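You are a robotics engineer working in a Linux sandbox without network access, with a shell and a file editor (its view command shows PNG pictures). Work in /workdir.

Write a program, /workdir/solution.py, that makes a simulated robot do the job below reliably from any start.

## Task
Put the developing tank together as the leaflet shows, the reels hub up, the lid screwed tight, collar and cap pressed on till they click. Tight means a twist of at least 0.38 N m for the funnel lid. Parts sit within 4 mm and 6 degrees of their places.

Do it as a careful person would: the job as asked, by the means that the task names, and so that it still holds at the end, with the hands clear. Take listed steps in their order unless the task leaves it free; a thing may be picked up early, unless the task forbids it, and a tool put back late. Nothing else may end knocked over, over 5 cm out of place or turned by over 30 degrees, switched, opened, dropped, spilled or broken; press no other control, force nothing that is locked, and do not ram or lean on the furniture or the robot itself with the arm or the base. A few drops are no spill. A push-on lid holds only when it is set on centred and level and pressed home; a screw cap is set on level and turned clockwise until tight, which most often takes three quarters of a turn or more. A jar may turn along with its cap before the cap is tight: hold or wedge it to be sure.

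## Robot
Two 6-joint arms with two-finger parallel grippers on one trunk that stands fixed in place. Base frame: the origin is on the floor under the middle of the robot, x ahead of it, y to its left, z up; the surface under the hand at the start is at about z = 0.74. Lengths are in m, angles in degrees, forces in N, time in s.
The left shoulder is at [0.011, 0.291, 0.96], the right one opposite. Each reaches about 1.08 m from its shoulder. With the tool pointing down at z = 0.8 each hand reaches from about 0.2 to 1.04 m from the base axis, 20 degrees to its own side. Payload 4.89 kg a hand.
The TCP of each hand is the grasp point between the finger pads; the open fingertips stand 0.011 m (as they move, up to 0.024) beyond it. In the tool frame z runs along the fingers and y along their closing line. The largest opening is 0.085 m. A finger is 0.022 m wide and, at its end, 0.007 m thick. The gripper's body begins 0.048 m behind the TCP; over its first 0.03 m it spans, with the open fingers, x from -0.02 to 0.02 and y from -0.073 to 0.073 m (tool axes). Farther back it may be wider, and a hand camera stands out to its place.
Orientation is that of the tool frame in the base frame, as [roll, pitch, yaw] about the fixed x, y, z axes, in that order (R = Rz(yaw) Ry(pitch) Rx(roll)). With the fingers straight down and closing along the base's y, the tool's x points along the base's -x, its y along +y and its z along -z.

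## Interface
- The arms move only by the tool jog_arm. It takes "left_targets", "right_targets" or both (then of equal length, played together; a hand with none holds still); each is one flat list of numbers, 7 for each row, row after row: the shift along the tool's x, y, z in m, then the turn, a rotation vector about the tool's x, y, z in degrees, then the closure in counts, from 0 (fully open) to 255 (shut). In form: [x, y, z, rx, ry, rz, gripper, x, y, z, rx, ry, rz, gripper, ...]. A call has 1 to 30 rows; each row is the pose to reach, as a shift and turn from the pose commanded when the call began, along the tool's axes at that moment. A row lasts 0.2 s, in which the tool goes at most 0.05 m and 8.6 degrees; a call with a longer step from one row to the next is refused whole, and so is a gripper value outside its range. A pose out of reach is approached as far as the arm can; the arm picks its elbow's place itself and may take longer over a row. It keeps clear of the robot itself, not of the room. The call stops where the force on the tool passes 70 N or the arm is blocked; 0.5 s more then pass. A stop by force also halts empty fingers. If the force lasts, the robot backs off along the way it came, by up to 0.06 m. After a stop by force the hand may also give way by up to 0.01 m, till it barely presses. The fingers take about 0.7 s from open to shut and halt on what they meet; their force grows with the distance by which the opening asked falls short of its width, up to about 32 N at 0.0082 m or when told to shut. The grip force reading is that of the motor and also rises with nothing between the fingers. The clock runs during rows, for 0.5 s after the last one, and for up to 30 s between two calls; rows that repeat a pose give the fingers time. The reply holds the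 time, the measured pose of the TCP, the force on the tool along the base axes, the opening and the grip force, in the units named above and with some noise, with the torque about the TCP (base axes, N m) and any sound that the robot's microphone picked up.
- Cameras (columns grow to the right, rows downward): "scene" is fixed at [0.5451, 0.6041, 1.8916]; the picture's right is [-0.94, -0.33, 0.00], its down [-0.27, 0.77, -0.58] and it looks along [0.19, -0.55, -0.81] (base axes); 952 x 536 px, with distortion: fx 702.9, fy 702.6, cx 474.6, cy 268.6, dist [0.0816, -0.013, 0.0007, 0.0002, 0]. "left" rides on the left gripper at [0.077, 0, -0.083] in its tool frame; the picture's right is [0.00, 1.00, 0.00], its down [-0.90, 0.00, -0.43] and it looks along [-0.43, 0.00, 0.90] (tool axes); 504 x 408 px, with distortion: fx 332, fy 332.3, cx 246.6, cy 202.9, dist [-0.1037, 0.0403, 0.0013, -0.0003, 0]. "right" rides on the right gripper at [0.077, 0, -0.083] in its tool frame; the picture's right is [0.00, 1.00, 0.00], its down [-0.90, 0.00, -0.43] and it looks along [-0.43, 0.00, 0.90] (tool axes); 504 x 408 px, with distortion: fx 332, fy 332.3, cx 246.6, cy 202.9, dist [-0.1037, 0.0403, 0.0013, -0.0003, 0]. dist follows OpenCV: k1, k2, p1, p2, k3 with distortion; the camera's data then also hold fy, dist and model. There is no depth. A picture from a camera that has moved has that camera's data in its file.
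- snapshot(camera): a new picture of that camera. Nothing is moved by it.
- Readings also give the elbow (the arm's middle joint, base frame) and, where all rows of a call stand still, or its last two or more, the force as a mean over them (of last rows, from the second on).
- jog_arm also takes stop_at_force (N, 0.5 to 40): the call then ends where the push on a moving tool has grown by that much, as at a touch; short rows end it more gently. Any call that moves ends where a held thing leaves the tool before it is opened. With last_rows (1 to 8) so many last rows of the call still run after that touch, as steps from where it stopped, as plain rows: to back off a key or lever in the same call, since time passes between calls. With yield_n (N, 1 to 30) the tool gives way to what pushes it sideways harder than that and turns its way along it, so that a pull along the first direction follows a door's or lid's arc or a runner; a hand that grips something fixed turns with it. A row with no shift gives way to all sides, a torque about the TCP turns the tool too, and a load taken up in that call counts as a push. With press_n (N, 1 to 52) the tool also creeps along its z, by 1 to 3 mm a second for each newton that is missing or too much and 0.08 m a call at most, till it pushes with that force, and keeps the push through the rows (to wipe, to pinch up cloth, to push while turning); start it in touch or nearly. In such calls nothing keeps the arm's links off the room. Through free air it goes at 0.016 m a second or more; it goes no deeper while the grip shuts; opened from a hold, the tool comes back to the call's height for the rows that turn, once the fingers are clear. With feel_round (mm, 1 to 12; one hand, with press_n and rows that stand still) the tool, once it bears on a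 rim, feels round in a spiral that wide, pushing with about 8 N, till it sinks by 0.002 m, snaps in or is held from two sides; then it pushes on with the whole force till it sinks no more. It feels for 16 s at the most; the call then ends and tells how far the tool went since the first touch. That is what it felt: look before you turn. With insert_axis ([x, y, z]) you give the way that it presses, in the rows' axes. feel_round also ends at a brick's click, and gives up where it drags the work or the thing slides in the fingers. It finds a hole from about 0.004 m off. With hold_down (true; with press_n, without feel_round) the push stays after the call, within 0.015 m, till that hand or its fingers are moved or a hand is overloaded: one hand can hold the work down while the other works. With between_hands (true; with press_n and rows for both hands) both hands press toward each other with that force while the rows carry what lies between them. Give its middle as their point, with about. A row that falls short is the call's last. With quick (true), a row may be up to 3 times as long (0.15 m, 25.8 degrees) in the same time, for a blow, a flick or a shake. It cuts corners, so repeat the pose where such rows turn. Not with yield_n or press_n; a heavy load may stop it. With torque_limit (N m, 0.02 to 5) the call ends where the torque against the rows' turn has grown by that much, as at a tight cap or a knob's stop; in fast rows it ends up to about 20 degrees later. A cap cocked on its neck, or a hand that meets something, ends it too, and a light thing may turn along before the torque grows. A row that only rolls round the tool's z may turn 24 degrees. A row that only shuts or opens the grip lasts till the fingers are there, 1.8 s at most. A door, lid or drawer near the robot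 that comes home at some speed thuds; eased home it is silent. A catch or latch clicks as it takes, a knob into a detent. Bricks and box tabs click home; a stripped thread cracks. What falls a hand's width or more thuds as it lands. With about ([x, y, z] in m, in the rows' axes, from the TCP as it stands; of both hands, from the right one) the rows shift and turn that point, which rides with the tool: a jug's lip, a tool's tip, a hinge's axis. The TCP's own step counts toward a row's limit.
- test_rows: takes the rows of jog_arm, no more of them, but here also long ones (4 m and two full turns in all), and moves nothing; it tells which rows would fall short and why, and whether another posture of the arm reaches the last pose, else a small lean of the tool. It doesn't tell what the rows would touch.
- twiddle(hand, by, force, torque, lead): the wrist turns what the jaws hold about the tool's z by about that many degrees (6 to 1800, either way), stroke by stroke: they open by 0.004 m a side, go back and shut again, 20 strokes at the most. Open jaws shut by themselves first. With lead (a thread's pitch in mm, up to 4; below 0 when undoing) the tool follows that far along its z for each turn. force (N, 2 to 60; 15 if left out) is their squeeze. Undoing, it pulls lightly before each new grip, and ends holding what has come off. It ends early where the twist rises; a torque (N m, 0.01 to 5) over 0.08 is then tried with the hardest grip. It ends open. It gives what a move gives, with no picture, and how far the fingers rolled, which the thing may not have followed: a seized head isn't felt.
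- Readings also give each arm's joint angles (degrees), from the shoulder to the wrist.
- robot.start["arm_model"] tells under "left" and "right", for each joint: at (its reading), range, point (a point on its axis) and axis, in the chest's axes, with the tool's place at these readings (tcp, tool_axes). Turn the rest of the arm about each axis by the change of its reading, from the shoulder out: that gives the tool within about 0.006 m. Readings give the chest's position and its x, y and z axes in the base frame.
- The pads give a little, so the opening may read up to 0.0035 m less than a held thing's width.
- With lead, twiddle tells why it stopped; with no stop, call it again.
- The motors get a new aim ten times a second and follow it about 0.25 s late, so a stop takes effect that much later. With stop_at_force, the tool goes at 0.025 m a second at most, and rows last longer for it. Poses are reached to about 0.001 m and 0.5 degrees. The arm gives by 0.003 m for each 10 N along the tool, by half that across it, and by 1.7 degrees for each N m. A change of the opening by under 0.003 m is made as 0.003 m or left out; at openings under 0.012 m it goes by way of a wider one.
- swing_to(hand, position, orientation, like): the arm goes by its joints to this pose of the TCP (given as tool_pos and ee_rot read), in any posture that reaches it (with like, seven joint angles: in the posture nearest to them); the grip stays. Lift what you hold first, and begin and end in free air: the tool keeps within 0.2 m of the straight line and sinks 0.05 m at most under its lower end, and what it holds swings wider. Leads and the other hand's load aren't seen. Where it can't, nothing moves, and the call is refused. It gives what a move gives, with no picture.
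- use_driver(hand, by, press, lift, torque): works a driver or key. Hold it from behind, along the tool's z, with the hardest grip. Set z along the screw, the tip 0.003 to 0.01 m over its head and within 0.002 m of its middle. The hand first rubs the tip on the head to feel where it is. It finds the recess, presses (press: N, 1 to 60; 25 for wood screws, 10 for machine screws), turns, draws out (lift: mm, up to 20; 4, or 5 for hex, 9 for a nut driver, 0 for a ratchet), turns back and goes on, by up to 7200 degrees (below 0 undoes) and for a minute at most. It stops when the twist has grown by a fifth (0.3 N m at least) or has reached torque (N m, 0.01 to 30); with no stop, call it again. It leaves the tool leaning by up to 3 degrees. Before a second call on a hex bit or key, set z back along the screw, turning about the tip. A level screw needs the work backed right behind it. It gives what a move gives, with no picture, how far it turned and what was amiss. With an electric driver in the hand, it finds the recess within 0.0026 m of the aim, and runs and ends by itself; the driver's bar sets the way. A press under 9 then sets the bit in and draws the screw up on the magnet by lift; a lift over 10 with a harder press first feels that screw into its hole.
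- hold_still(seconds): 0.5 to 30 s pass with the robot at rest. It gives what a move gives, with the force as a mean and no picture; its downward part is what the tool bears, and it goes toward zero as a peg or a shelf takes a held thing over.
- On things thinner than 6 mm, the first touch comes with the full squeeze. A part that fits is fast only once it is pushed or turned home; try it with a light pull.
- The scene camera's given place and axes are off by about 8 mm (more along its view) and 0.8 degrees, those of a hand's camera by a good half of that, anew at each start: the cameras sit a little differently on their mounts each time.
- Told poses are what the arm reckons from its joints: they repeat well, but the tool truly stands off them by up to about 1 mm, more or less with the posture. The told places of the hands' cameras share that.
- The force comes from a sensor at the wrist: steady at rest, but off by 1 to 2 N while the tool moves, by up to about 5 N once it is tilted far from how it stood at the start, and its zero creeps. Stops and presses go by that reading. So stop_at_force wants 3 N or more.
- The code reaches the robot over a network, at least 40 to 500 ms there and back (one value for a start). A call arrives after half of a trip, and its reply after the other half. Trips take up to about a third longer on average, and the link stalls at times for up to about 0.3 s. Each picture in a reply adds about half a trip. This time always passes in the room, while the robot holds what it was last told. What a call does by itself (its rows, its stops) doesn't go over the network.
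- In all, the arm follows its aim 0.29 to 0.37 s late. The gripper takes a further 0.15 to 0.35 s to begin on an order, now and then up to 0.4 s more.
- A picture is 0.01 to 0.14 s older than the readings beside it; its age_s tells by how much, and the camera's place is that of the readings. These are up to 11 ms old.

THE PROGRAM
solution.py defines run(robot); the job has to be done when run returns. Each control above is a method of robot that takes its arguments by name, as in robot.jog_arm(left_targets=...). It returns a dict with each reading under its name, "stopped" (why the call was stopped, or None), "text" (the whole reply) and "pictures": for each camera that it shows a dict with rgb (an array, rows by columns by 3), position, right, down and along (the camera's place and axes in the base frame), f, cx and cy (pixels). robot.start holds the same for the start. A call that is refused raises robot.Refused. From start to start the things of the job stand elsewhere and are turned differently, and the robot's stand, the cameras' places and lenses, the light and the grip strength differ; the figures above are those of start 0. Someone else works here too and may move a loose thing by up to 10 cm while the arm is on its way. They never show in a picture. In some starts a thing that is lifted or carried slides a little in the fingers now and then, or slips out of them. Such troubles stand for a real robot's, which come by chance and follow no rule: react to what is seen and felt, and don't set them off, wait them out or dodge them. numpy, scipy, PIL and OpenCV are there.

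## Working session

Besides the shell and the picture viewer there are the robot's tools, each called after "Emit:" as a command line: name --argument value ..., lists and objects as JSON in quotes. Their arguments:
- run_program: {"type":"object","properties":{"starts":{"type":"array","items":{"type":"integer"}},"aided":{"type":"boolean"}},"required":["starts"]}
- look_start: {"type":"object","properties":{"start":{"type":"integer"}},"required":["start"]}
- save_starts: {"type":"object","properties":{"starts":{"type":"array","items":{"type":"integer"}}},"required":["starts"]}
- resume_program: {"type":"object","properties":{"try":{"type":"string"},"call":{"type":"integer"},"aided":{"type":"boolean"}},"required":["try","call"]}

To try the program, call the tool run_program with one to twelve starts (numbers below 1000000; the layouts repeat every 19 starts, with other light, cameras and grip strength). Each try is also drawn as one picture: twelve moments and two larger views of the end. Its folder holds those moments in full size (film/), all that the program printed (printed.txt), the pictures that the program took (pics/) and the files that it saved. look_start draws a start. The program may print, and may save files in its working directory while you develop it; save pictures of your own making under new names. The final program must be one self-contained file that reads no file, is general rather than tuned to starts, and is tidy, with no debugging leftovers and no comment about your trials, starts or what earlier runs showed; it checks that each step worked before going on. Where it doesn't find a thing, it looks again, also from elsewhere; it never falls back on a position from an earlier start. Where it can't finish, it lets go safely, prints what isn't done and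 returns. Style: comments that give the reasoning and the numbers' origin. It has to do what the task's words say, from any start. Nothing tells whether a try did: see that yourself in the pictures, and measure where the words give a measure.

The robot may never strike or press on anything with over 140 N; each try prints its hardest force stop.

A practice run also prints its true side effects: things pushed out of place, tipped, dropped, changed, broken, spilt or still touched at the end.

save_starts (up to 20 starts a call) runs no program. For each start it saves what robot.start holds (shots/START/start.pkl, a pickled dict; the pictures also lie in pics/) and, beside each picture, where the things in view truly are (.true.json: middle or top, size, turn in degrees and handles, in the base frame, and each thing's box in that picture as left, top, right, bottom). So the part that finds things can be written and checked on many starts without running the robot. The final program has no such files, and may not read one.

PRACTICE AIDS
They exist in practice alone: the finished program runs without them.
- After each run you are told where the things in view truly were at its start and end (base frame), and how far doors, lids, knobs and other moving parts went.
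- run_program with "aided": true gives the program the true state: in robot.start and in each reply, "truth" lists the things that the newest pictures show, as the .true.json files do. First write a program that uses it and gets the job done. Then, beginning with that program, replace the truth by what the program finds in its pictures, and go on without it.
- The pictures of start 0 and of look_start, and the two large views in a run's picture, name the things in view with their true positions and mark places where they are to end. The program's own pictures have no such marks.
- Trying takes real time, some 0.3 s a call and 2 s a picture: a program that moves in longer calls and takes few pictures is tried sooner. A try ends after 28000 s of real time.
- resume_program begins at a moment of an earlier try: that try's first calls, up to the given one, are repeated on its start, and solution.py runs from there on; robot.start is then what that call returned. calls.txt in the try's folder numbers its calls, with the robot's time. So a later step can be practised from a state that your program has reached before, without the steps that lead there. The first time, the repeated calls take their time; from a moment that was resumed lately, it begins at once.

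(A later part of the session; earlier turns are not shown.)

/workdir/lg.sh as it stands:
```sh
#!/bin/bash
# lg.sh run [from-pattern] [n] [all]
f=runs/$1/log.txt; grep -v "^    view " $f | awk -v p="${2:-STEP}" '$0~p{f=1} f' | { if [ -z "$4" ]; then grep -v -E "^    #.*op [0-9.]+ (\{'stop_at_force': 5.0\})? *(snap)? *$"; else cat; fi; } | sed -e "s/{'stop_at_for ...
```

Emit:
run_program --starts '[28,33,34,35,36,37,38,39,40,41,42,43]' --aided true

```text
start 28: the program ran to its end; ended at 347 s after 158 calls; force stops 0; side effects: none; picture: runs/026_start28/film.png
truly, at the start (base frame, m): developing tank middle [0.878, 0.212, 0.813], turned 13.0 degrees; centre column middle [0.666, 0.131, 0.807], turned 142.0 degrees; film reel middle [0.896, 0.488, 0.767], turned -24.0 degrees; film reel middle [0.726, 0.481, 0.767], turned -144.0 degrees; stirring rod middle [0.805, 0.062, 0.773], turned 82.0 degrees; reel collar middle [0.908, 0.378, 0.746], turned 97.0 degrees; funnel lid middle [0.885, -0.078, 0.762], turned 91.0 degrees; tank cap middle [0.719, 0.016, 0.748], turned 168.0 degrees; rod holder middle [0.77, -0.19, 0.755], turned -90.0 degrees
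truly, at the end (base frame, m): developing tank middle [0.883, 0.212, 0.813], turned 15.0 degrees; funnel lid middle [0.883, 0.212, 0.894], turned -143.0 degrees; tank cap middle [0.883, 0.212, 0.912], turned 129.0 degrees
Trying again: the lid wasn't seen where it had been
The tank is put together.

start 33: the program ran to its end; ended at 405 s after 189 calls; force stops 0; side effects: none; picture: runs/026_start33/film.png
truly, at the start (base frame, m): developing tank middle [0.882, -0.049, 0.813], turned -179.0 degrees; centre column middle [0.837, 0.065, 0.807], turned -76.0 degrees; film reel middle [0.918, 0.327, 0.767], turned 115.0 degrees; film reel middle [0.733, -0.041, 0.767], turned 93.0 degrees; stirring rod middle [0.893, -0.353, 0.773], turned -39.0 degrees; reel collar middle [0.948, 0.187, 0.746], turned -141.0 degrees; funnel lid middle [0.914, -0.24, 0.762], turned 97.0 degrees; tank cap middle [0.685, -0.156, 0.748], turned -20.0 degrees; rod holder middle [0.77, -0.39, 0.755], turned -90.0 degrees
truly, at the end (base frame, m): developing tank middle [0.743, 0.167, 0.813], turned -161.0 degrees; funnel lid middle [0.743, 0.167, 0.894], turned -143.0 degrees; tank cap middle [0.743, 0.167, 0.912], turned -49.0 degrees; rod holder middle [0.77, -0.39, 0.755], turned -90.0 degrees
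The tank is put together.

start 34: the program ran to its end; ended at 241 s after 111 calls; force stops 0; side effects: none; picture: runs/026_start34/film.png
truly, at the start (base frame, m): developing tank middle [0.76, 0.169, 0.813], turned -148.0 degrees; centre column middle [0.696, 0.447, 0.807], turned 49.0 degrees; film reel middle [1.088, 0.304, 0.767], turned -55.0 degrees; film reel middle [0.936, 0.178, 0.767], turned -119.0 degrees; stirring rod middle [0.847, -0.241, 0.773], turned -12.0 degrees; reel collar middle [0.956, 0.337, 0.746], turned -105.0 degrees; funnel lid middle [0.794, -0.043, 0.762], turned -116.0 degrees; tank cap middle [0.666, -0.099, 0.748], turned 104.0 degrees; rod holder middle [0.77, -0.24, 0.755], turned -90.0 degrees
truly, at the end (base frame, m): developing tank middle [0.76, 0.169, 0.813], turned -148.0 degrees; centre column middle [0.761, 0.168, 0.811], turned 46.0 degrees; film reel middle [1.088, 0.304, 0.767], turned -55.0 degrees; film reel middle [0.761, 0.168, 0.775], turned 167.0 degrees; stirring rod middle [0.847, -0.241, 0.773], turned -12.0 degrees; reel collar middle [0.956, 0.337, 0.746], turned -105.0 degrees; funnel lid middle [0.794, -0.043, 0.762], turned -116.0 degrees; tank cap middle [0.666, -0.099, 0.748], turned 104.0 degrees
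Trying again: the column caught on the way in
Trying again: the column caught on the way in
Trying again: the column caught on the way in
Trying again: the column caught on the way in
Trying again: the column caught on the way in
Trying again: the column caught on the way in
Trying again: the column caught on the way in
Trying again: the column slipped out of the fingers
Trying again: the reel wasn't seen where it had been
Stopped, because the reel is out of reach. Not fitted: reel, collar, lid, rod, cap

start 35: the program ran to its end; ended at 385 s after 185 calls; force stops 0; side effects: none; picture: runs/026_start35/film.png
truly, at the start (base frame, m): developing tank middle [0.87, -0.01, 0.813], turned 11.0 degrees; centre column middle [0.669, 0.103, 0.807], turned 113.0 degrees; film reel middle [0.962, 0.3, 0.767], turned 108.0 degrees; film reel middle [0.701, 0.305, 0.767], turned -6.0 degrees; stirring rod middle [0.733, -0.1, 0.773], turned 164.0 degrees; reel collar middle [0.694, 0.015, 0.746], turned -7.0 degrees; funnel lid middle [0.908, -0.191, 0.762], turned -91.0 degrees; tank cap middle [0.762, 0.195, 0.748], turned -51.0 degrees; rod holder middle [0.77, -0.29, 0.755], turned -90.0 degrees
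truly, at the end (base frame, m): developing tank middle [0.839, 0.411, 0.813], turned 12.0 degrees; funnel lid middle [0.839, 0.411, 0.894], turned -106.0 degrees; tank cap middle [0.839, 0.411, 0.912], turned -77.0 degrees
The tank is put together.

start 36: the program ran to its end; ended at 408 s after 198 calls; force stops 0; side effects: none; picture: runs/026_start36/film.png
truly, at the start (base frame, m): developing tank middle [0.921, 0.238, 0.813], turned 153.0 degrees; centre column middle [0.735, 0.026, 0.807], turned 168.0 degrees; film reel middle [0.717, 0.171, 0.767], turned -56.0 degrees; film reel middle [1.033, 0.057, 0.767], turned -91.0 degrees; stirring rod middle [0.69, -0.164, 0.773], turned -32.0 degrees; reel collar middle [1.009, 0.358, 0.746], turned 15.0 degrees; funnel lid middle [0.881, 0.072, 0.762], turned -6.0 degrees; tank cap middle [0.903, -0.041, 0.748], turned -92.0 degrees; rod holder middle [0.82, -0.29, 0.755], turned -90.0 degrees
truly, at the end (base frame, m): developing tank middle [0.852, 0.41, 0.813], turned 158.0 degrees; funnel lid middle [0.852, 0.41, 0.894], turned 120.0 degrees; tank cap middle [0.852, 0.41, 0.912], turned -127.0 degrees
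Trying again: the lid slipped out of the fingers
Trying again: the cap slipped out of the fingers
The tank is put together.

start 37: the program ran to its end; ended at 354 s after 172 calls; force stops 0; side effects: none; picture: runs/026_start37/film.png
truly, at the start (base frame, m): developing tank middle [0.861, 0.069, 0.813], turned -60.0 degrees; centre column middle [1.025, 0.068, 0.807], turned -19.0 degrees; film reel middle [0.903, 0.319, 0.767], turned 143.0 degrees; film reel middle [0.723, 0.249, 0.767], turned 35.0 degrees; stirring rod middle [0.908, -0.284, 0.773], turned 48.0 degrees; reel collar middle [0.724, -0.102, 0.746], turned 48.0 degrees; funnel lid middle [0.881, -0.159, 0.762], turned 34.0 degrees; tank cap middle [1.056, -0.07, 0.748], turned -118.0 degrees; rod holder middle [0.82, -0.29, 0.755], turned -90.0 degrees
truly, at the end (base frame, m): developing tank middle [0.827, 0.47, 0.813], turned -58.0 degrees; stirring rod middle [0.827, 0.47, 0.878], turned 8.0 degrees; funnel lid middle [0.827, 0.47, 0.894], turned 174.0 degrees; tank cap middle [1.056, -0.07, 0.748], turned -118.0 degrees
Stopped, because the cap is out of reach. Not fitted: cap

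start 38: the program ran to its end; ended at 378 s after 200 calls; force stops 0; side effects: none; picture: runs/026_start38/film.png
truly, at the start (base frame, m): developing tank middle [0.739, -0.211, 0.813], turned 2.0 degrees; centre column middle [0.999, -0.111, 0.807], turned -41.0 degrees; film reel middle [0.832, -0.001, 0.767], turned -129.0 degrees; film reel middle [0.791, 0.171, 0.767], turned 11.0 degrees; stirring rod middle [0.885, -0.162, 0.773], turned 125.0 degrees; reel collar middle [0.715, 0.027, 0.746], turned 151.0 degrees; funnel lid middle [0.973, -0.274, 0.762], turned 17.0 degrees; tank cap middle [0.695, -0.064, 0.748], turned -34.0 degrees
truly, at the end (base frame, m): developing tank middle [0.742, -0.209, 0.813], turned 5.0 degrees; film reel middle [0.742, -0.207, 0.829], turned -15.0 degrees; reel collar middle [0.742, -0.208, 0.863], turned 133.0 degrees; funnel lid middle [0.742, -0.209, 0.894], turned 123.0 degrees; tank cap middle [0.742, -0.209, 0.912], turned -18.0 degrees; rod holder middle [0.77, -0.39, 0.755], turned -90.0 degrees
Trying again: the reel wasn't seen where it had been
Trying again: the collar slipped out of the fingers
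Trying again: the cap slipped out of the fingers
The tank is put together.

start 39: the program ran to its end; ended at 279 s after 113 calls; force stops 0; side effects: dt column on the floor; picture: runs/026_start39/film.png
truly, at the start (base frame, m): developing tank middle [0.838, -0.061, 0.813], turned -96.0 degrees; centre column middle [0.955, -0.182, 0.807], turned -33.0 degrees; film reel middle [0.84, 0.273, 0.767], turned 119.0 degrees; film reel middle [0.772, 0.122, 0.767], turned 178.0 degrees; stirring rod middle [0.806, -0.2, 0.773], turned 69.0 degrees; reel collar middle [0.899, 0.065, 0.746], turned -171.0 degrees; funnel lid middle [0.875, -0.36, 0.762], turned -4.0 degrees; tank cap middle [0.663, -0.101, 0.748], turned 129.0 degrees; rod holder middle [0.77, -0.39, 0.755], turned -90.0 degrees
truly, at the end (base frame, m): developing tank middle [0.835, -0.527, 0.813], turned -99.0 degrees; film reel middle [0.84, 0.273, 0.767], turned 119.0 degrees; film reel middle [0.772, 0.122, 0.767], turned 178.0 degrees; stirring rod middle [0.806, -0.2, 0.773], turned 69.0 degrees; reel collar middle [0.899, 0.065, 0.746], turned -171.0 degrees; funnel lid middle [0.875, -0.36, 0.762], turned -4.0 degrees; tank cap middle [0.663, -0.101, 0.748], turned 129.0 degrees; rod holder middle [0.77, -0.39, 0.755], turned -90.0 degrees
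Trying again: the column slipped out of the fingers
Stopped, because the column can't be found. Not fitted: column, reel, reel, collar, lid, rod, cap

start 40: the program ran to its end; ended at 438 s after 232 calls; force stops 0; side effects: none; picture: runs/026_start40/film.png
truly, at the start (base frame, m): developing tank middle [0.893, 0.176, 0.813], turned 6.0 degrees; centre column middle [0.884, 0.335, 0.807], turned -52.0 degrees; film reel middle [0.7, 0.443, 0.767], turned 41.0 degrees; film reel middle [0.726, 0.231, 0.767], turned 110.0 degrees; stirring rod middle [0.899, -0.15, 0.773], turned -4.0 degrees; reel collar middle [1.011, 0.411, 0.746], turned 102.0 degrees; funnel lid middle [0.791, 0.03, 0.762], turned 78.0 degrees; tank cap middle [0.685, -0.216, 0.748], turned -178.0 degrees; rod holder middle [0.77, -0.19, 0.755], turned -90.0 degrees
truly, at the end (base frame, m): developing tank middle [0.855, 0.51, 0.813], turned 11.0 degrees; funnel lid middle [0.855, 0.51, 0.894], turned -173.0 degrees; tank cap middle [0.855, 0.51, 0.912], turned 104.0 degrees
Trying again: the tank slipped out of the fingers
Trying again: the lid slipped out of the fingers
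Trying again: the cap slipped out of the fingers
The tank is put together.

start 41: the program ran to its end; ended at 426 s after 177 calls; force stops 0; side effects: none; picture: runs/026_start41/film.png
truly, at the start (base frame, m): developing tank middle [0.796, -0.108, 0.813], turned 82.0 degrees; centre column middle [0.943, -0.043, 0.807], turned 136.0 degrees; film reel middle [0.904, 0.332, 0.767], turned 106.0 degrees; film reel middle [0.878, 0.108, 0.767], turned 171.0 degrees; stirring rod middle [0.666, -0.312, 0.773], turned -98.0 degrees; reel collar middle [0.749, -0.282, 0.746], turned 41.0 degrees; funnel lid middle [0.912, -0.358, 0.762], turned -26.0 degrees; tank cap middle [0.672, -0.046, 0.748], turned 175.0 degrees; rod holder middle [0.77, -0.39, 0.755], turned -90.0 degrees
truly, at the end (base frame, m): developing tank middle [0.799, -0.108, 0.813], turned 85.0 degrees; film reel middle [0.799, -0.107, 0.829], turned 133.0 degrees; funnel lid middle [0.799, -0.108, 0.894], turned 87.0 degrees; tank cap middle [0.799, -0.108, 0.912], turned -162.0 degrees; rod holder middle [0.77, -0.39, 0.755], turned -90.0 degrees
The tank is put together.

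start 42: the program ran to its end; ended at 478 s after 239 calls; force stops 0; side effects: none; picture: runs/026_start42/film.png
truly, at the start (base frame, m): developing tank middle [0.81, -0.008, 0.813], turned -13.0 degrees; centre column middle [0.741, 0.339, 0.807], turned -42.0 degrees; film reel middle [0.797, 0.214, 0.767], turned 92.0 degrees; film reel middle [0.974, 0.151, 0.767], turned 20.0 degrees; stirring rod middle [0.708, -0.171, 0.773], turned 61.0 degrees; reel collar middle [0.943, -0.029, 0.746], turned 120.0 degrees; funnel lid middle [0.895, -0.222, 0.762], turned 17.0 degrees; tank cap middle [0.91, -0.434, 0.748], turned 95.0 degrees; rod holder middle [0.82, -0.34, 0.755], turned -90.0 degrees
truly, at the end (base frame, m): developing tank middle [0.897, 0.349, 0.813], turned -7.0 degrees; funnel lid middle [0.897, 0.349, 0.894], turned 137.0 degrees; tank cap middle [0.897, 0.349, 0.912], turned 80.0 degrees
Trying again: the lid slipped out of the fingers
Trying again: the cap wasn't seen where it had been
Trying again: the cap slipped out of the fingers
The tank is put together.

start 43: the program ran to its end; ended at 396 s after 166 calls; force stops 0; side effects: none; picture: runs/026_start43/film.png
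truly, at the start (base frame, m): developing tank middle [0.765, 0.022, 0.813], turned -169.0 degrees; centre column middle [0.971, -0.128, 0.807], turned -175.0 degrees; film reel middle [0.906, 0.343, 0.767], turned 57.0 degrees; film reel middle [0.687, 0.276, 0.767], turned 11.0 degrees; stirring rod middle [0.945, -0.401, 0.773], turned 32.0 degrees; reel collar middle [0.984, 0.02, 0.746], turned 136.0 degrees; funnel lid middle [0.803, -0.163, 0.762], turned -60.0 degrees; tank cap middle [0.675, -0.186, 0.748], turned 165.0 degrees; rod holder middle [0.77, -0.39, 0.755], turned -90.0 degrees
truly, at the end (base frame, m): developing tank middle [0.768, 0.022, 0.813], turned -167.0 degrees; centre column middle [0.77, 0.022, 0.811], turned -171.0 degrees; film reel middle [0.769, 0.022, 0.829], turned 94.0 degrees; film reel middle [0.769, 0.022, 0.775], turned 31.0 degrees; reel collar middle [0.77, 0.022, 0.863], turned 112.0 degrees; funnel lid middle [0.768, 0.022, 0.894], turned 62.0 degrees; tank cap middle [0.768, 0.022, 0.912], turned 138.0 degrees; rod holder middle [0.77, -0.39, 0.755], turned -90.0 degrees
The tank is put together.
```

```bash
cd /workdir; ./lg.sh 026_start34 "STEP column" 60
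```

```text
STEP column
spot column [ 0.12 -0.05 0. ] 1.0 0.87 ERR [ 0.96 0. -0.5 ] tilt 0
gripped column 0.0243 [-0.23 -0.94 0. ] 0.73 0.65 ERR [ 0.72 0.75 -0.5 ] tilt 0
ramp [0.7 0.45] [0.7 0.45] [0.8 0.26]
load column 0.024 [ 0.33 -0.01 6.53] tilt -0.1 0.73 0.37 was ERR [ 0.78 -0.7 6.4 ] tilt 0
 now ERR [ 0.78 -0.7 6.4 ] tilt 0
spot tank [0.36 0.8 0. ] 1.0 0.81 ERR [ 0.04 0.94 -0.35] tilt 0
 #34 l 0.7602 0.1707 0.8832 0.6 0.2 F [-0.2 -0.9 0.9] T [0.05 0.01 0.01] op 0.024 saf4.0 row 12 (left hand): touch 
lowered column 0.0107 0.01 [-0.2 -0.9 0.9]
load column 0.024 [-3.37 0. 8.21] tilt 1.5 0.23 0.94 was ERR [ 0.76 -1.01 6.3 ] tilt 0
 now ERR [ 0.76 -1.01 6.3 ] tilt 0
SETBACK the column caught on the way in
load column 0.024 [ 0.25 -0.02 6.6 ] tilt -0.1 0.73 0.36 was ERR [ 0.3 -0.19 6.1 ] tilt 0
 now ERR [ 0.3 -0.19 6.1 ] tilt 0
spot tank [-0.46 -0.37 0. ] 1.0 0.82 ERR [-0.42 0.57 -0.35] tilt 0
 #40 l 0.7607 0.1704 0.8833 0.6 -0.1 F [ 0.2 -0.9 1. ] T [ 0.06 -0.04 0.01] op 0.024 saf4.0 row 10 (left hand): touch 
lowered column 0.0108 0.01 [ 0.2 -0.9 1. ]
load column 0.024 [-2.82 -0.01 8.31] tilt 1.2 0.24 0.94 was ERR [ 0.92 -0.2 6.4 ] tilt 0
 now ERR [ 0.92 -0.2 6.4 ] tilt 0
SETBACK the column caught on the way in
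load column 0.024 [ 1.62 -0.01 2.37] tilt -0.7 0.73 0.38 was ERR [ 0.34 -0.9 6.4 ] tilt 0
 now ERR [ 0.34 -0.9 6.4 ] tilt 0
spot tank [ 0.27 -0.55 0. ] 1.0 0.87 ERR [-0.15 0.02 -0.35] tilt 0
 #46 l 0.7608 0.1696 0.8833 0.6 -0.0 F [-0.2 -0.2 0.9] T [ 0.02 -0.01 0.01] op 0.024 saf4.0 row 12 (left hand): touch 
lowered column 0.0108 0.01 [-0.2 -0.2 0.9]
load column 0.024 [-2.3 -0.01 8.32] tilt 1.0 0.23 0.94 was ERR [ 0.13 -1. 6.4 ] tilt 0
 now ERR [ 0.13 -1. 6.4 ] tilt 0
SETBACK the column caught on the way in
load column 0.024 [ 1.57 -0.01 2.6 ] tilt -0.7 0.73 0.38 was ERR [ 0.63 -1. 6.6 ] tilt 0
 now ERR [ 0.63 -1. 6.6 ] tilt 0
spot tank [-0.16 0.43 0. ] 1.0 0.84 ERR [-0.32 0.45 -0.35] tilt 0
 #52 l 0.7604 0.1703 0.8833 0.6 -0.0 F [-0.6 -0.5 0.9] T [ 0.08 -0.07 0.01] op 0.024 saf4.0 row 11 (left hand): touch 
lowered column 0.0108 0.01 [-0.6 -0.5 0.9]
load column 0.024 [-2.3 -0.01 8.27] tilt 1.0 0.23 0.94 was ERR [ 0.73 -0.3 6.4 ] tilt 0
 now ERR [ 0.73 -0.3 6.4 ] tilt 0
SETBACK the column caught on the way in
load column 0.024 [ 0.66 -0.01 11.06] tilt -0.3 0.74 0.43 was ERR [ 0.33 -1.1 11.2 ] tilt 0
 now ERR [ 0.33 -1.1 11.2 ] tilt 0
spot tank [-0. -0.19 0. ] 1.0 0.85 ERR [-0.32 0.25 -0.35] tilt 0
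 #58 l 0.7602 0.1704 0.8879 1.1 0.1 F [ 0. -0.5 0.5] T [ 0.06 -0.02 0.02] op 0.024 saf4.0 row 9 (left hand): touch 
lowered column 0.0154 0.01 [ 0. -0.5 0.5]
load column 0.024 [-2.68 -0.01 12.85] tilt 1.2 0.25 0.89 was ERR [ 0.65 -0.2 11. ] tilt 0
 now ERR [ 0.65 -0.2 11. ] tilt 0
SETBACK the column caught on the way in
load column 0.024 [ 0.68 -0.01 11.06] tilt -0.3 0.74 0.42 was ERR [ 0.25 -0.4 11.4 ] tilt 0
 now ERR [ 0.25 -0.4 11.4 ] tilt 0
spot tank [ 0.33 -0.02 0. ] 1.0 0.86 ERR [ 0.01 0.23 -0.35] tilt 0
 #64 l 0.7604 0.1699 0.8880 0.6 0.1 F [ 0.2 -0.3 0.4] T [0.06 0.02 0.01] op 0.024 saf4.0 row 9 (left hand): touch 
lowered column 0.0155 0.01 [ 0.2 -0.3 0.4]
load column 0.024 [-3.77 -0.01 12.73] tilt 1.7 0.24 0.92 was ERR [ 0.85 -0.7 11.1 ] tilt 0
 now ERR [ 0.85 -0.7 11.1 ] tilt 0
SETBACK the column caught on the way in
load column 0.024 [ 2.43 -0.01 2.63] tilt -1.1 0.73 0.39 was ERR [ 0.41 -0.98 10.6 ] tilt 0
 now ERR [ 0.41 -0.98 10.6 ] tilt 0
spot tank [-0.07 0.02 0. ] 1.0 0.81 ERR [-0.06 0.25 -0.35] tilt 0
 #70 l 0.7608 0.1703 0.8879 0.5 -0.2 F [-0.2 -0.4 0.2] T [ 0.07 -0.05 0.01] op 0.024 saf4.0 row 8 (left hand): touch 
lowered column 0.0154 0.01 [-0.2 -0.4 0.2]
load column 0.024 [-4.31 0.03 12.78] tilt 1.9 0.25 0.98 was ERR [ 0.9 -0.53 11.01] tilt 1
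 now ERR [ 0.9 -0.53 11.01] tilt 1
SETBACK the column caught on the way in
```

```bash
cd /workdir; ./lg.sh 026_start39 "STEP column" 40 all; ./lg.sh 026_start37 "STEP cap" 30 all
```

```text
STEP column
relay tank right 0 0 0 [ 0.84 -0.53 0.74] [0. 0. 1.]
 #23 r 0.8388 -0.0108 0.9438 -0.1 0.1 F [-0.2 0.3 -0.1] T [-0.04 -0.06 -0.02] op 0.0304 
spot tank [ 0.32 -0.91 0. ] 0.81 0.76 ERR [ 1.07 -1.05 -0.35] tilt 0
 #25 r 0.8390 -0.0115 0.8856 -0.0 0.1 F [-0.5 -0.1 0. ] T [ 0.01 -0.06 -0.03] op 0.0304 saf5.0 
 #26 r 0.8391 -0.0116 0.8858 -0.0 0.1 F [ 0.1 -0.6 0.3] T [ 0.03 -0.05 -0.02] op 0.0051 
gripped tank 0.0051 [0. 0. 0.] 0.21 0.0 ERR [-0.93 -1.25 -0.35] tilt 0
 #28 r 0.8390 -0.0116 0.9047 0.0 -0.0 F [ 0. -0.3 -2.1] T [ 0.11 -0.03 -0.01] op 0.0051 
 #29 r 0.8370 -0.4775 0.9116 0.0 0.1 F [-0.2 0. -1.4] T [ 0.1 -0.01 -0.04] op 0.0051 
load tank 0.0051 [ -1.41 0.03 -18.97] tilt 0.6 0.21 0.53 was ERR [ 0.97 -1.9 3.27] tilt 1
 now ERR [ 0.97 -1.9 3.27] tilt 1
 #31 r 0.8368 -0.4778 0.9106 0.0 -0.0 F [-0.4 -0.3 -2.3] T [ 0.13 -0.05 -0.04] op 0.0051 
 #32 r 0.8362 -0.4780 0.8886 0.0 0.1 F [-0.3 -0.2 -0.8] T [ 0.09 -0.02 -0.03] op 0.0051 saf4.0 row 6 (right hand): touch 
lowered tank 0.0024 0.005 [-0.3 -0.2 -0.8]
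 #33 r 0.8362 -0.4780 0.8885 0.0 0.1 F [-0.1 -0.2 0. ] T [ 0.02 -0.01 -0.02] op 0.0301 
 #34 r 0.8360 -0.4779 0.9463 0.0 0.1 F [ 0.3 -0.5 -0.5] T [ 0.06 0.02 -0.02] op 0.0301 
relay column right 0 10 10 [ 0.88 -0.14 0.74] [0. 0. 1.]
 #35 r 0.9419 -0.1805 0.9306 0.2 10.1 F [ 0.1 -0.8 0.1] T [0.1 0.03 0.01] op 0.0499 
 MOVED tank [0.835, -0.527, 0.813] tilt 0 from [0.836, -0.526, 0.835]
spot column [ 0.36 -0.6 0. ] 1.0 0.82 ERR [ 0.45 0.16 -0.5 ] tilt 0
 #37 r 0.9520 -0.1816 0.8737 0.1 10.0 F [ 0.3 -1. 0.1] T [0.14 0.04 0. ] op 0.0499 saf5.0 
 #38 r 0.9520 -0.1815 0.8737 0.1 10.1 F [ 0.4 -1. 0.1] T [0.14 0.06 0. ] op 0.025 
gripped column 0.025 [-0.08 -0.05 0. ] 0.81 0.59 ERR [ 0.37 0.22 -0.5 ] tilt 0
 #40 r 0.9524 -0.1827 0.8935 0.1 10.0 F [ 0. -0.7 -0.6] T [ 0.09 0.01 -0.01] op 0.025 
 #41 r 0.8805 -0.1442 0.8983 0.2 10.1 F [ 0.2 -0.7 -1. ] T [0.09 0.01 0.01] op 0.025 
load column 0.025 [-0.55 0. 2.01] tilt 0.4 0.8 0.76 was ERR [ 0.87 -0.36 -0.9 ] tilt 0
 now ERR [ 1.31 -0.35 -2.78] tilt 0
 #43 r 0.8804 -0.1440 0.9006 -0.4 9.6 F [ 0.2 -0.7 -0.2] T [0.1 0.02 0.01] op 0.025 
 #44 r 0.8812 -0.1438 0.8740 0.1 9.5 F [-0.4 -0.6 0.4] T [ 0.09 -0.05 -0.02] op 0.025 saf4.0 row 6 (right hand): touch 
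lowered column -0.0017 0.005 [-0.4 -0.6 0.4]
 #45 r 0.8812 -0.1438 0.8740 0.1 9.5 F [-0.2 -0.9 0.1] T [ 0.11 -0.02 -0.01] op 0.0499 
 #46 r 0.8712 -0.1433 0.9307 0.1 9.5 F [ 0. -0.6 -0.6] T [ 0.11 -0.03 -0.01] op 0.0499 
 #47 r 0.8828 -0.1437 0.9311 -0.4 0.3 F [-0.2 -0.4 -0.1] T [ 0.08 -0.04 -0.04] op 0.0499 
 MOVED column [0.883, -0.143, 0.807] tilt 0 from [0.883, -0.144, 0.832]
spot column [-1.5 0.28 0. ] 1.0 0.93 ERR [-0.46 -0.57 -0.5 ] tilt 0
 #49 r 0.8823 -0.1434 0.8730 -0.0 0.1 F [ 0.2 -0.4 0.1] T [0.03 0.01 0. ] op 0.0499 saf5.0 
 #50 r 0.8823 -0.1434 0.8732 -0.0 0.1 F [ 0.2 -0.3 0.1] T [0.03 0.03 0. ] op 0.025 
gripped column 0.025 [ 0.03 -0.09 0. ] 0.79 0.6 ERR [-0.43 -0.72 -0.5 ] tilt 0
 #52 r 0.8823 -0.1436 0.8926 -0.0 0.1 F [-0.2 -0.4 -1. ] T [ 0.07 -0.02 -0.01] op 0.025 
ramp [ 0.88 -0.14] [ 0.75 -0.13] [ 0.79 -0.44]
STEP cap
 #172 l 0.5500 0.5504 1.0999 -0.3 -0.0 F [0.9 0.4 0.8] T [-0.07 0.14 0. ] op 0.0304 
```

```bash
cd /workdir; ./lg.sh 026_start39 "^ramp" 30 all; echo; grep -A14 "STEP reel" runs/026_start34/log.txt | tail -22 | grep -v "^    view" | cut -c1-200; grep "STEP\|relay" runs/026_start37/log.txt; cat runs/026_start39/printed.txt
```

```text
ramp [ 0.88 -0.14] [ 0.75 -0.13] [ 0.79 -0.44]
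 #53 r 0.7520 -0.1319 0.8962 15.4 -0.0 F [ 0.1 -0.2 -0.4] T [ 0.04 -0.01 0. ] op 0.025 
 #54 r 0.7727 -0.3608 1.0617 42.3 0.4 F [-0.1 -0.4 -0.2] T [ 0.06 -0.04 -0.02] op 0.0 row 12 (right hand): the held thing left the tool thud
SETBACK the column slipped out of the fingers
 #55 r 0.7728 -0.3612 1.0813 42.3 0.4 F [ 0.1 -0.4 -0.4] T [ 0.05 0. -0.01] op 0.0 thudthud, thud
 #56 r 0.7729 -0.3612 1.0817 42.3 0.4 F [ 0. -0.4 -0.1] T [ 0.05 -0.01 -0.01] op 0.0851 thudthud, thud
 #57 r 0.7732 -0.3601 1.0599 42.3 0.4 F [ 0.2 -0.4 -0.1] T [ 0.08 0.01 -0.01] op 0.0851 thudthud, thud
 MOVED column [-0.287, 0.005, 0.02] tilt 97 from [0.883, -0.143, 0.807]
 #59 r 0.7736 -0.3603 1.0404 114.0 0.1 F [ 0.1 0. -0.3] T [ 0.02 0.01 -0.04] op 0.0851 thudthud, thud
 MOVED column [-0.3, 0.002, 0.02] tilt 97 from [-0.287, 0.005, 0.02]
 #61 r 0.7736 -0.3605 1.0399 -6.1 -0.0 F [-0.1 -0.6 -0.3] T [ 0.07 0. -0.02] op 0.0851 thudthud, thud
 #63 r 0.7733 -0.3600 1.0399 -125.8 -0.1 F [ 0.1 -0.3 -0.2] T [ 0.03 0.01 -0.02] op 0.0851 thudthud, thud
 #65 r 0.5495 -0.5502 1.1001 0.2 0.0 F [ 0. 0. -0.3] T [ 0.02 0.02 -0.03] op 0.0851 thudthud, thud
 #66 l 0.6801 0.4189 1.1006 -0.2 -0.0 F [-0.2 -0.4 -0.5] T [ 0.05 -0.03 0. ] op 0.0851 
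 #68 l 0.9202 0.3992 1.0710 149.8 -24.8 F [-0.9 0.2 0. ] T [-0.04 -0.13 0.03] op 0.0851 
 #70 l 0.8794 0.0994 1.0703 135.0 -25.0 F [-0.4 0.2 -0.4] T [-0.07 -0.07 0.01] op 0.0851 
 #72 l 0.6795 0.1204 1.0992 -0.3 0.1 F [ 0.2 -0.4 -0.3] T [ 0.07 0.06 -0.01] op 0.0851 
 #74 l 0.8000 0.2502 0.9996 -90.0 0.1 F [ 0.2 -0.3 -0.1] T [ 0.04 0.03 -0.01] op 0.0851 
 #76 l 0.5493 0.5494 1.1001 0.1 0.3 F [ 0.4 -0.1 -0.7] T [0.04 0.07 0. ] op 0.0851 
 #77 r 0.6803 -0.4193 1.1002 0.1 0.0 F [-0.1 -0.5 -0.3] T [ 0.08 -0.01 -0.01] op 0.0851 thudthud, thud
 #79 r 0.9203 -0.4004 1.0701 -150.0 -25.0 F [-0.2 -1.2 0.1] T [0.18 0. 0.04] op 0.0851 thudthud, thud
 #81 r 0.8804 -0.1000 1.0696 -135.0 -25.0 F [-0.6 -1.1 -0.6] T [ 0.17 -0.12 -0.04] op 0.0851 thudthud, thud
 #83 r 0.6803 -0.1200 1.1003 -0.2 0.1 F [ 0.1 -0.2 -0.3] T [ 0.01 0.03 -0.03] op 0.0851 thudthud, thud
 #85 r 0.7998 -0.2505 1.0000 90.0 -0.0 F [-0.2 -0.6 -0.1] T [ 0.11 -0.04 -0.02] op 0.0851 thudthud, thud
 #87 r 0.5501 -0.5501 1.0994 -0.1 0.1 F [ 0.1 -0.7 -0.2] T [ 0.1 0.02 -0.03] op 0.0851 thudthud, thud
 #88 l 0.6999 0.4997 0.9801 -30.1 -0.2 F [ 0.4 -0.1 -0.3] T [0. 0.08 0. ] op 0.0851 
 #90 l 0.9493 0.4808 0.9904 169.8 -25.1 F [-0.5 0. 0. ] T [-0.02 -0.05 0. ] op 0.0851 
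 #92 l 0.9505 0.2205 0.9899 150.3 -24.9 F [-0.3 0.3 -0.6] T [-0.07 -0.09 0. ] op 0.0851 
 #94 l 0.8999 0.0197 0.9896 135.1 -24.8 F [-0.2 0.4 -0.6] T [-0.09 -0.06 0. ] op 0.0851 
 #96 l 0.7199 0.0198 0.9800 30.0 0.1 F [ 0.3 -0.7 -0.4] T [0.11 0.06 0. ] op 0.0851 

STEP reel
    #82 l 0.9363 0.1778 0.8525 -45.0 0.2 F [ 0.3 -0.5 -0.3] T [0.08 0.05 0.01] op 0.06   thud
  MOVED reel [0.955, 0.204, 0.767] tilt 0 from [0.936, 0.178, 0.767]
spot reel [-10.84   0.75   0.  ] 1.0 0.07 ERR [-29.42 -24.96   0.5 ] tilt 0
    #84 l 0.8727 0.1956 1.0605 -45.0 0.2 F [ 0.1 -0.6 -0.5] T [0.08 0.01 0.  ] op 0.06   thud
  MOVED reel [0.988, 0.25, 0.767] tilt 0 from [0.955, 0.204, 0.767]
refound reel [52.55 71.91  0.  ] [0. 0. 1.] ERR [0.96 0.2  0.5 ] tilt 0
SETBACK the reel wasn't seen where it had been
relay reel left 0 10 10 [0.86 0.3  0.74] [0. 0. 1.]
    #86 l 0.9786 0.2497 0.8533 0.1 9.7 F [ 0.5 -0.7 -0.6] T [0.11 0.05 0.03] op 0.06   thud
spot reel [ 0.03 -0.04  0.  ] 1.0 0.93 ERR [1.   0.16 0.5 ] tilt 0
    #88 l 0.9856 0.2505 0.8093 0.1 10.1 F [ 0.3  0.1 -0.8] T [-0.01  0.06  0.02] op 0.06 {'stop_at_force': 5.0}  thud
--
STEP reel
    #111 l 0.5505 0.5503 1.1001 -0.1 -0.1 F [ 0.4 -0.7  0. ] T [0.11 0.07 0.  ] op 0.0429   
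STEP column
relay tank left 0 0 0 [0.82 0.47 0.74] [0. 0. 1.]
relay column left -15 30 30 [0.86 0.08 0.74] [0. 0. 1.]
STEP reel
STEP reel
STEP collar
STEP lid
relay lid right 0 0 0 [ 0.8  -0.02  0.74] [0. 0. 1.]
STEP rod
relay rod right 0 0 0 [ 0.74 -0.12  0.74] [0. 0. 1.]
STEP cap
Trying again: the column slipped out of the fingers
Stopped, because the column can't be found. Not fitted: column, reel, reel, collar, lid, rod, cap
```

View /workdir/runs/026_start39/film.png

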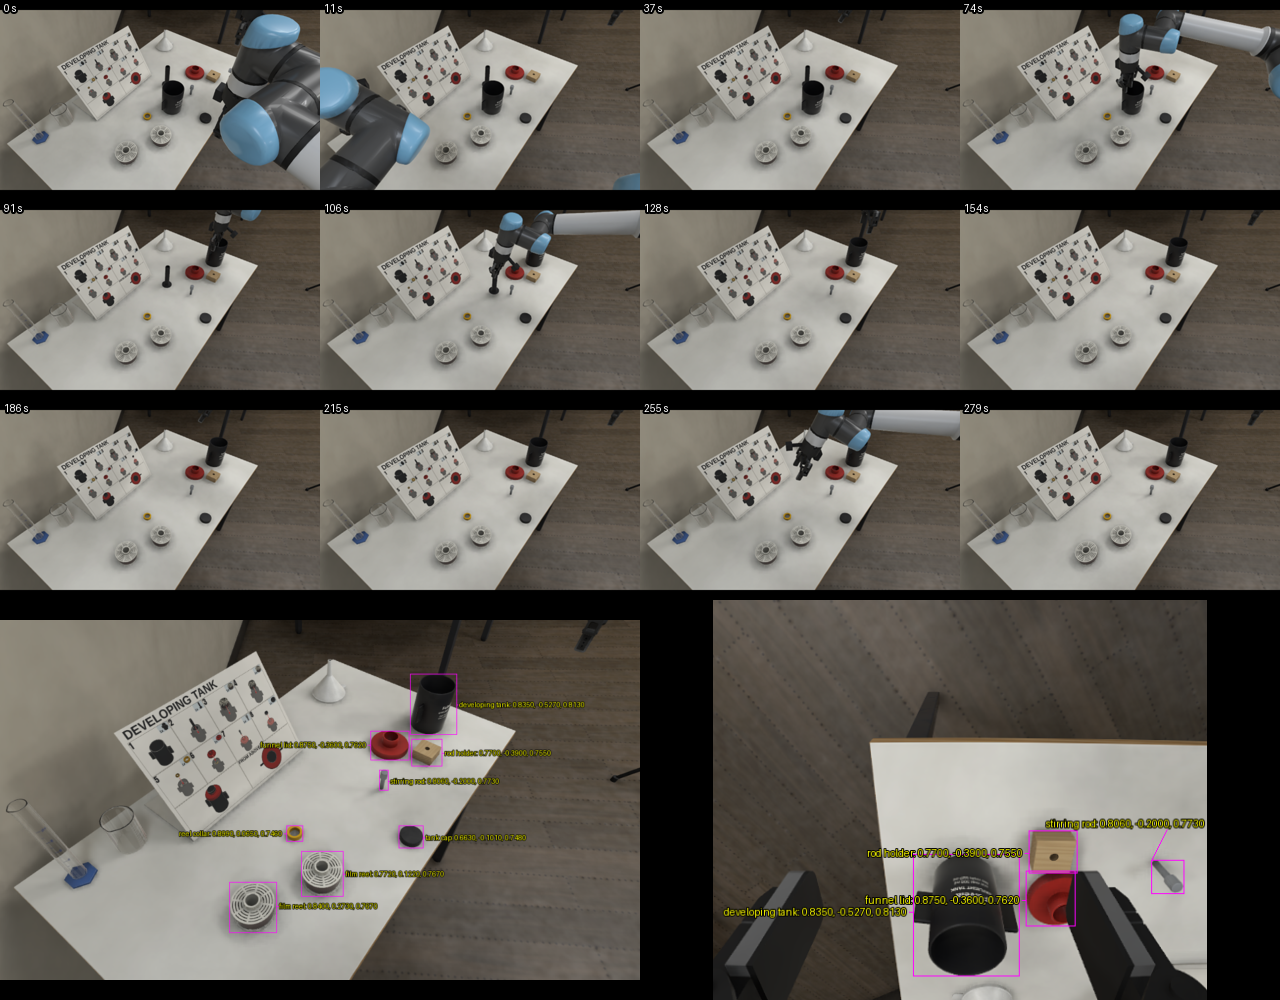

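Emit:
save_starts --starts '[34,37,39]'

```text
shots/34: start.pkl, pics/000_scene.true.json, pics/000_right.true.json, pics/000_left.true.json
shots/37: start.pkl, pics/000_scene.true.json, pics/000_right.true.json, pics/000_left.true.json
shots/39: start.pkl, pics/000_scene.true.json, pics/000_right.true.json, pics/000_left.true.json
```

```bash
cd /workdir; ls shots; ls runs/026_start34; cat t22.py | head -30; cat vi.py
```

```text
0
1
10
11
12
13
14
15
16
17
18
2
3
34
37
39
4
5
6
7
8
9
calls.txt
film
film.png
ground.npy
log.txt
pics
printed.txt
solution.py
views.pkl
import sys,glob,os
exec(open('vis.py').read().split("if __name__")[0])
def chans(w):
    r,g,b=np.moveaxis(w.rgb,2,0); light=w.rgb.mean(2)+.05; c=(b-r)/light; cs=cv2.GaussianBlur(c,(0,0),.8)
    return {'now':(b-2*r)/.15,'mix':c/.08-r/.5,'mix2':c/.06-r/.25,'clip':np.clip(c/.05,0,1.2)*1.5-r/.3,'clip2':np.clip(cs/.05,0,1.2)*2-r/.25,'clip3':np.clip(c/.05,0,1.5)*2-r/.15}
res={}; data=pickle.load(open('v/rods.pkl','rb'))
for d in sorted({x[0] for x in data}):
    rows=[x for x in data if x[0]==d]; V=lv(d+'/views.pkl',[x[1] for x in rows])
    for _,i,k,c,pp,ax in rows:
        w=V[i]; p=Part('rod',pp,ax); others=[p for p in tparts(w) if p.kind!='rod']; u=w.project(c)
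        if k!='hand' and (w.opening<.03 or (u<30).any() or (u>w.size-30).any()): continue
        if k!='hand' and w.load: w.free=w.uncovered([w.load])
        for name,im in chans(w).items():
            w.channels['grey']=im.astype(np.float32)
            s=sight(p,w,others,.001,[UP],[]) if k=='hand' else sight(p,w,others,.007)
            if s.shown>.4:
                e=s.part.p+s.part.axis*.033-c
                res.setdefault((k,name),[]).append((s.quality(),np.linalg.norm(e[:2 if k!='hand' else 3])*1e3))
for k in sorted(res):
    a=np.array(res[k]); print(k,len(a),'q',np.sort(a[:,0])[:5].round(2),np.median(a[:,0]).round(2),'err',np.percentile(a[:,1],[50,90,100]).round(1))
import re,glob,sys
def views_for(pattern,runs):
    out=[]
    for d in sorted(glob.glob(f'/workdir/runs/{runs}')):
        last=None
        for l in open(d+'/log.txt'):
            if l.startswith('    view'): last=int(l.split()[1])
            elif re.search(pattern,l): out.append((d.split('/')[-1],last,l.strip()))
    return out
```

```bash
cd /workdir; cat > t24.py <<'EOF'
import json,pickle,numpy as np
for s in (15,34,18,37,1,39):
    T=json.load(open(f'shots/{s}/pics/000_scene.true.json')); st=pickle.load(open(f'shots/{s}/start.pkl','rb'))
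    T=T if isinstance(T,list) else T.get('things',T)
    print(s,st['chest position'],np.round(st['chest axes'],2).tolist()[0],[(t['name'].split()[-1],t['centre'][:2]) for t in T])
EOF
python3 t24.py; head -30 vis.py | cut -c1-200; ls runs | grep -E "start(15|18|1)$"
```

```text
15 [0.0001, 0.0002, 0.9599] [1.0, -0.0, 0.0] [('tank', [0.76, 0.169]), ('column', [0.696, 0.447]), ('reel', [1.088, 0.304]), ('reel', [0.936, 0.178]), ('rod', [0.847, -0.241]), ('collar', [0.956, 0.337]), ('lid', [0.794, -0.043]), ('cap', [0.666, -0.099]), ('holder', [0.77, -0.24])]
34 [0.0, -0.0001, 0.9601] [1.0, -0.0, 0.0] [('tank', [0.76, 0.169]), ('column', [0.696, 0.447]), ('reel', [1.088, 0.304]), ('reel', [0.936, 0.178]), ('rod', [0.847, -0.241]), ('collar', [0.956, 0.337]), ('lid', [0.794, -0.043]), ('cap', [0.666, -0.099]), ('holder', [0.77, -0.24])]
18 [0.0, 0.0, 0.9602] [1.0, -0.0, 0.0] [('tank', [0.861, 0.069]), ('column', [1.025, 0.068]), ('reel', [0.903, 0.319]), ('reel', [0.723, 0.249]), ('rod', [0.908, -0.284]), ('collar', [0.724, -0.102]), ('lid', [0.881, -0.159]), ('cap', [1.056, -0.07]), ('holder', [0.82, -0.29])]
37 [0.0001, 0.0, 0.96] [1.0, -0.0, 0.0] [('tank', [0.861, 0.069]), ('column', [1.025, 0.068]), ('reel', [0.903, 0.319]), ('reel', [0.723, 0.249]), ('rod', [0.908, -0.284]), ('collar', [0.724, -0.102]), ('lid', [0.881, -0.159]), ('cap', [1.056, -0.07]), ('holder', [0.82, -0.29])]
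1 [-0.0, 0.0001, 0.96] [1.0, 0.0, 0.0] [('tank', [0.838, -0.061]), ('column', [0.955, -0.181]), ('reel', [0.84, 0.274]), ('reel', [0.772, 0.123]), ('rod', [0.806, -0.199]), ('collar', [0.899, 0.066]), ('lid', [0.875, -0.359]), ('cap', [0.663, -0.101])]
39 [0.0002, -0.0001, 0.96] [1.0, -0.0, 0.0] [('tank', [0.838, -0.061]), ('column', [0.955, -0.182]), ('reel', [0.84, 0.273]), ('reel', [0.772, 0.122]), ('rod', [0.806, -0.2]), ('collar', [0.899, 0.065]), ('lid', [0.875, -0.36]), ('cap', [0.663, -0.101]), ('holder', [0.77, -0.39])]
import pickle, json, numpy as np, cv2
exec(open('/workdir/dev/p1_arm.py').read()); exec(open('/workdir/dev/p2_see.py').read())
exec(open('/workdir/dev/p2b_find.py').read())
np.set_printoptions(precision=4,suppress=True,linewidth=200)
def truthparts(s):
    t={}
    for c in ('scene','left','right'):
        for x in json.load(open(f'/workdir/shots/{s%19}/pics/000_{c}.true.json'))['things']: t[(x['name'],tuple(x['centre']))]=x
    return [Part(x['name'].split()[-1],[*x['centre'][:2],TABLE]) for x in t.values() if x['name'].split()[-1] in SHAPES and 'leaflet' not in x['name']]
def draw(view,parts,sights=(),scale=2,gamma=.7):
    im=(np.clip(view.rgb*.8,0,1)**gamma*255).astype(np.uint8); im=np.where(view.free[...,None]>0,im,im//2+np.array([0,0,90],np.uint8))
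    im=cv2.resize(im,None,fx=scale,fy=scale,interpolation=cv2.INTER_CUBIC)
    for p in parts:
        e=Edges(p,view,[o for o in parts if o is not p])
        for u in e.uv: cv2.circle(im,tuple(np.clip(np.round((u+.5)*scale-.5),-9999,9999).astype(int)),1,(0,255,0),-1)
    for s in sights:
        if s.view is view:
            for u in s.uv: cv2.circle(im,tuple(np.round((u+.5)*scale-.5).astype(int)),1,(255,0,255),-1)
    return im
def save(ims,cols=2,f='/workdir/v/a.png'):
    h=max(i.shape[0] for i in ims); w=max(i.shape[1] for i in ims)
    W=np.zeros((h*((len(ims)+cols-1)//cols),w*cols,3),np.uint8)
    for k,i in enumerate(ims): W[k//cols*h:k//cols*h+i.shape[0],k%cols*w:k%cols*w+i.shape[1]]=i
    cv2.imwrite(f,W[...,::-1])
class FakeRobot: pass
def loadviews(f):
    st=int(f.split('start')[1].split('/')[0]); rb=FakeRobot(); rb.start=pickle.load(open(f'/workdir/shots/{st%19}/start.pkl','rb'))
    arms={k:Arm(rb,k) for k in ('left','right')}
    vs=[]
    for v in pickle.load(open(f,'rb')):
011_start15
011_start18
013_start15
013_start18
014_start18
016_start1
017_start1
020_start1
021_start1
022_start1
```

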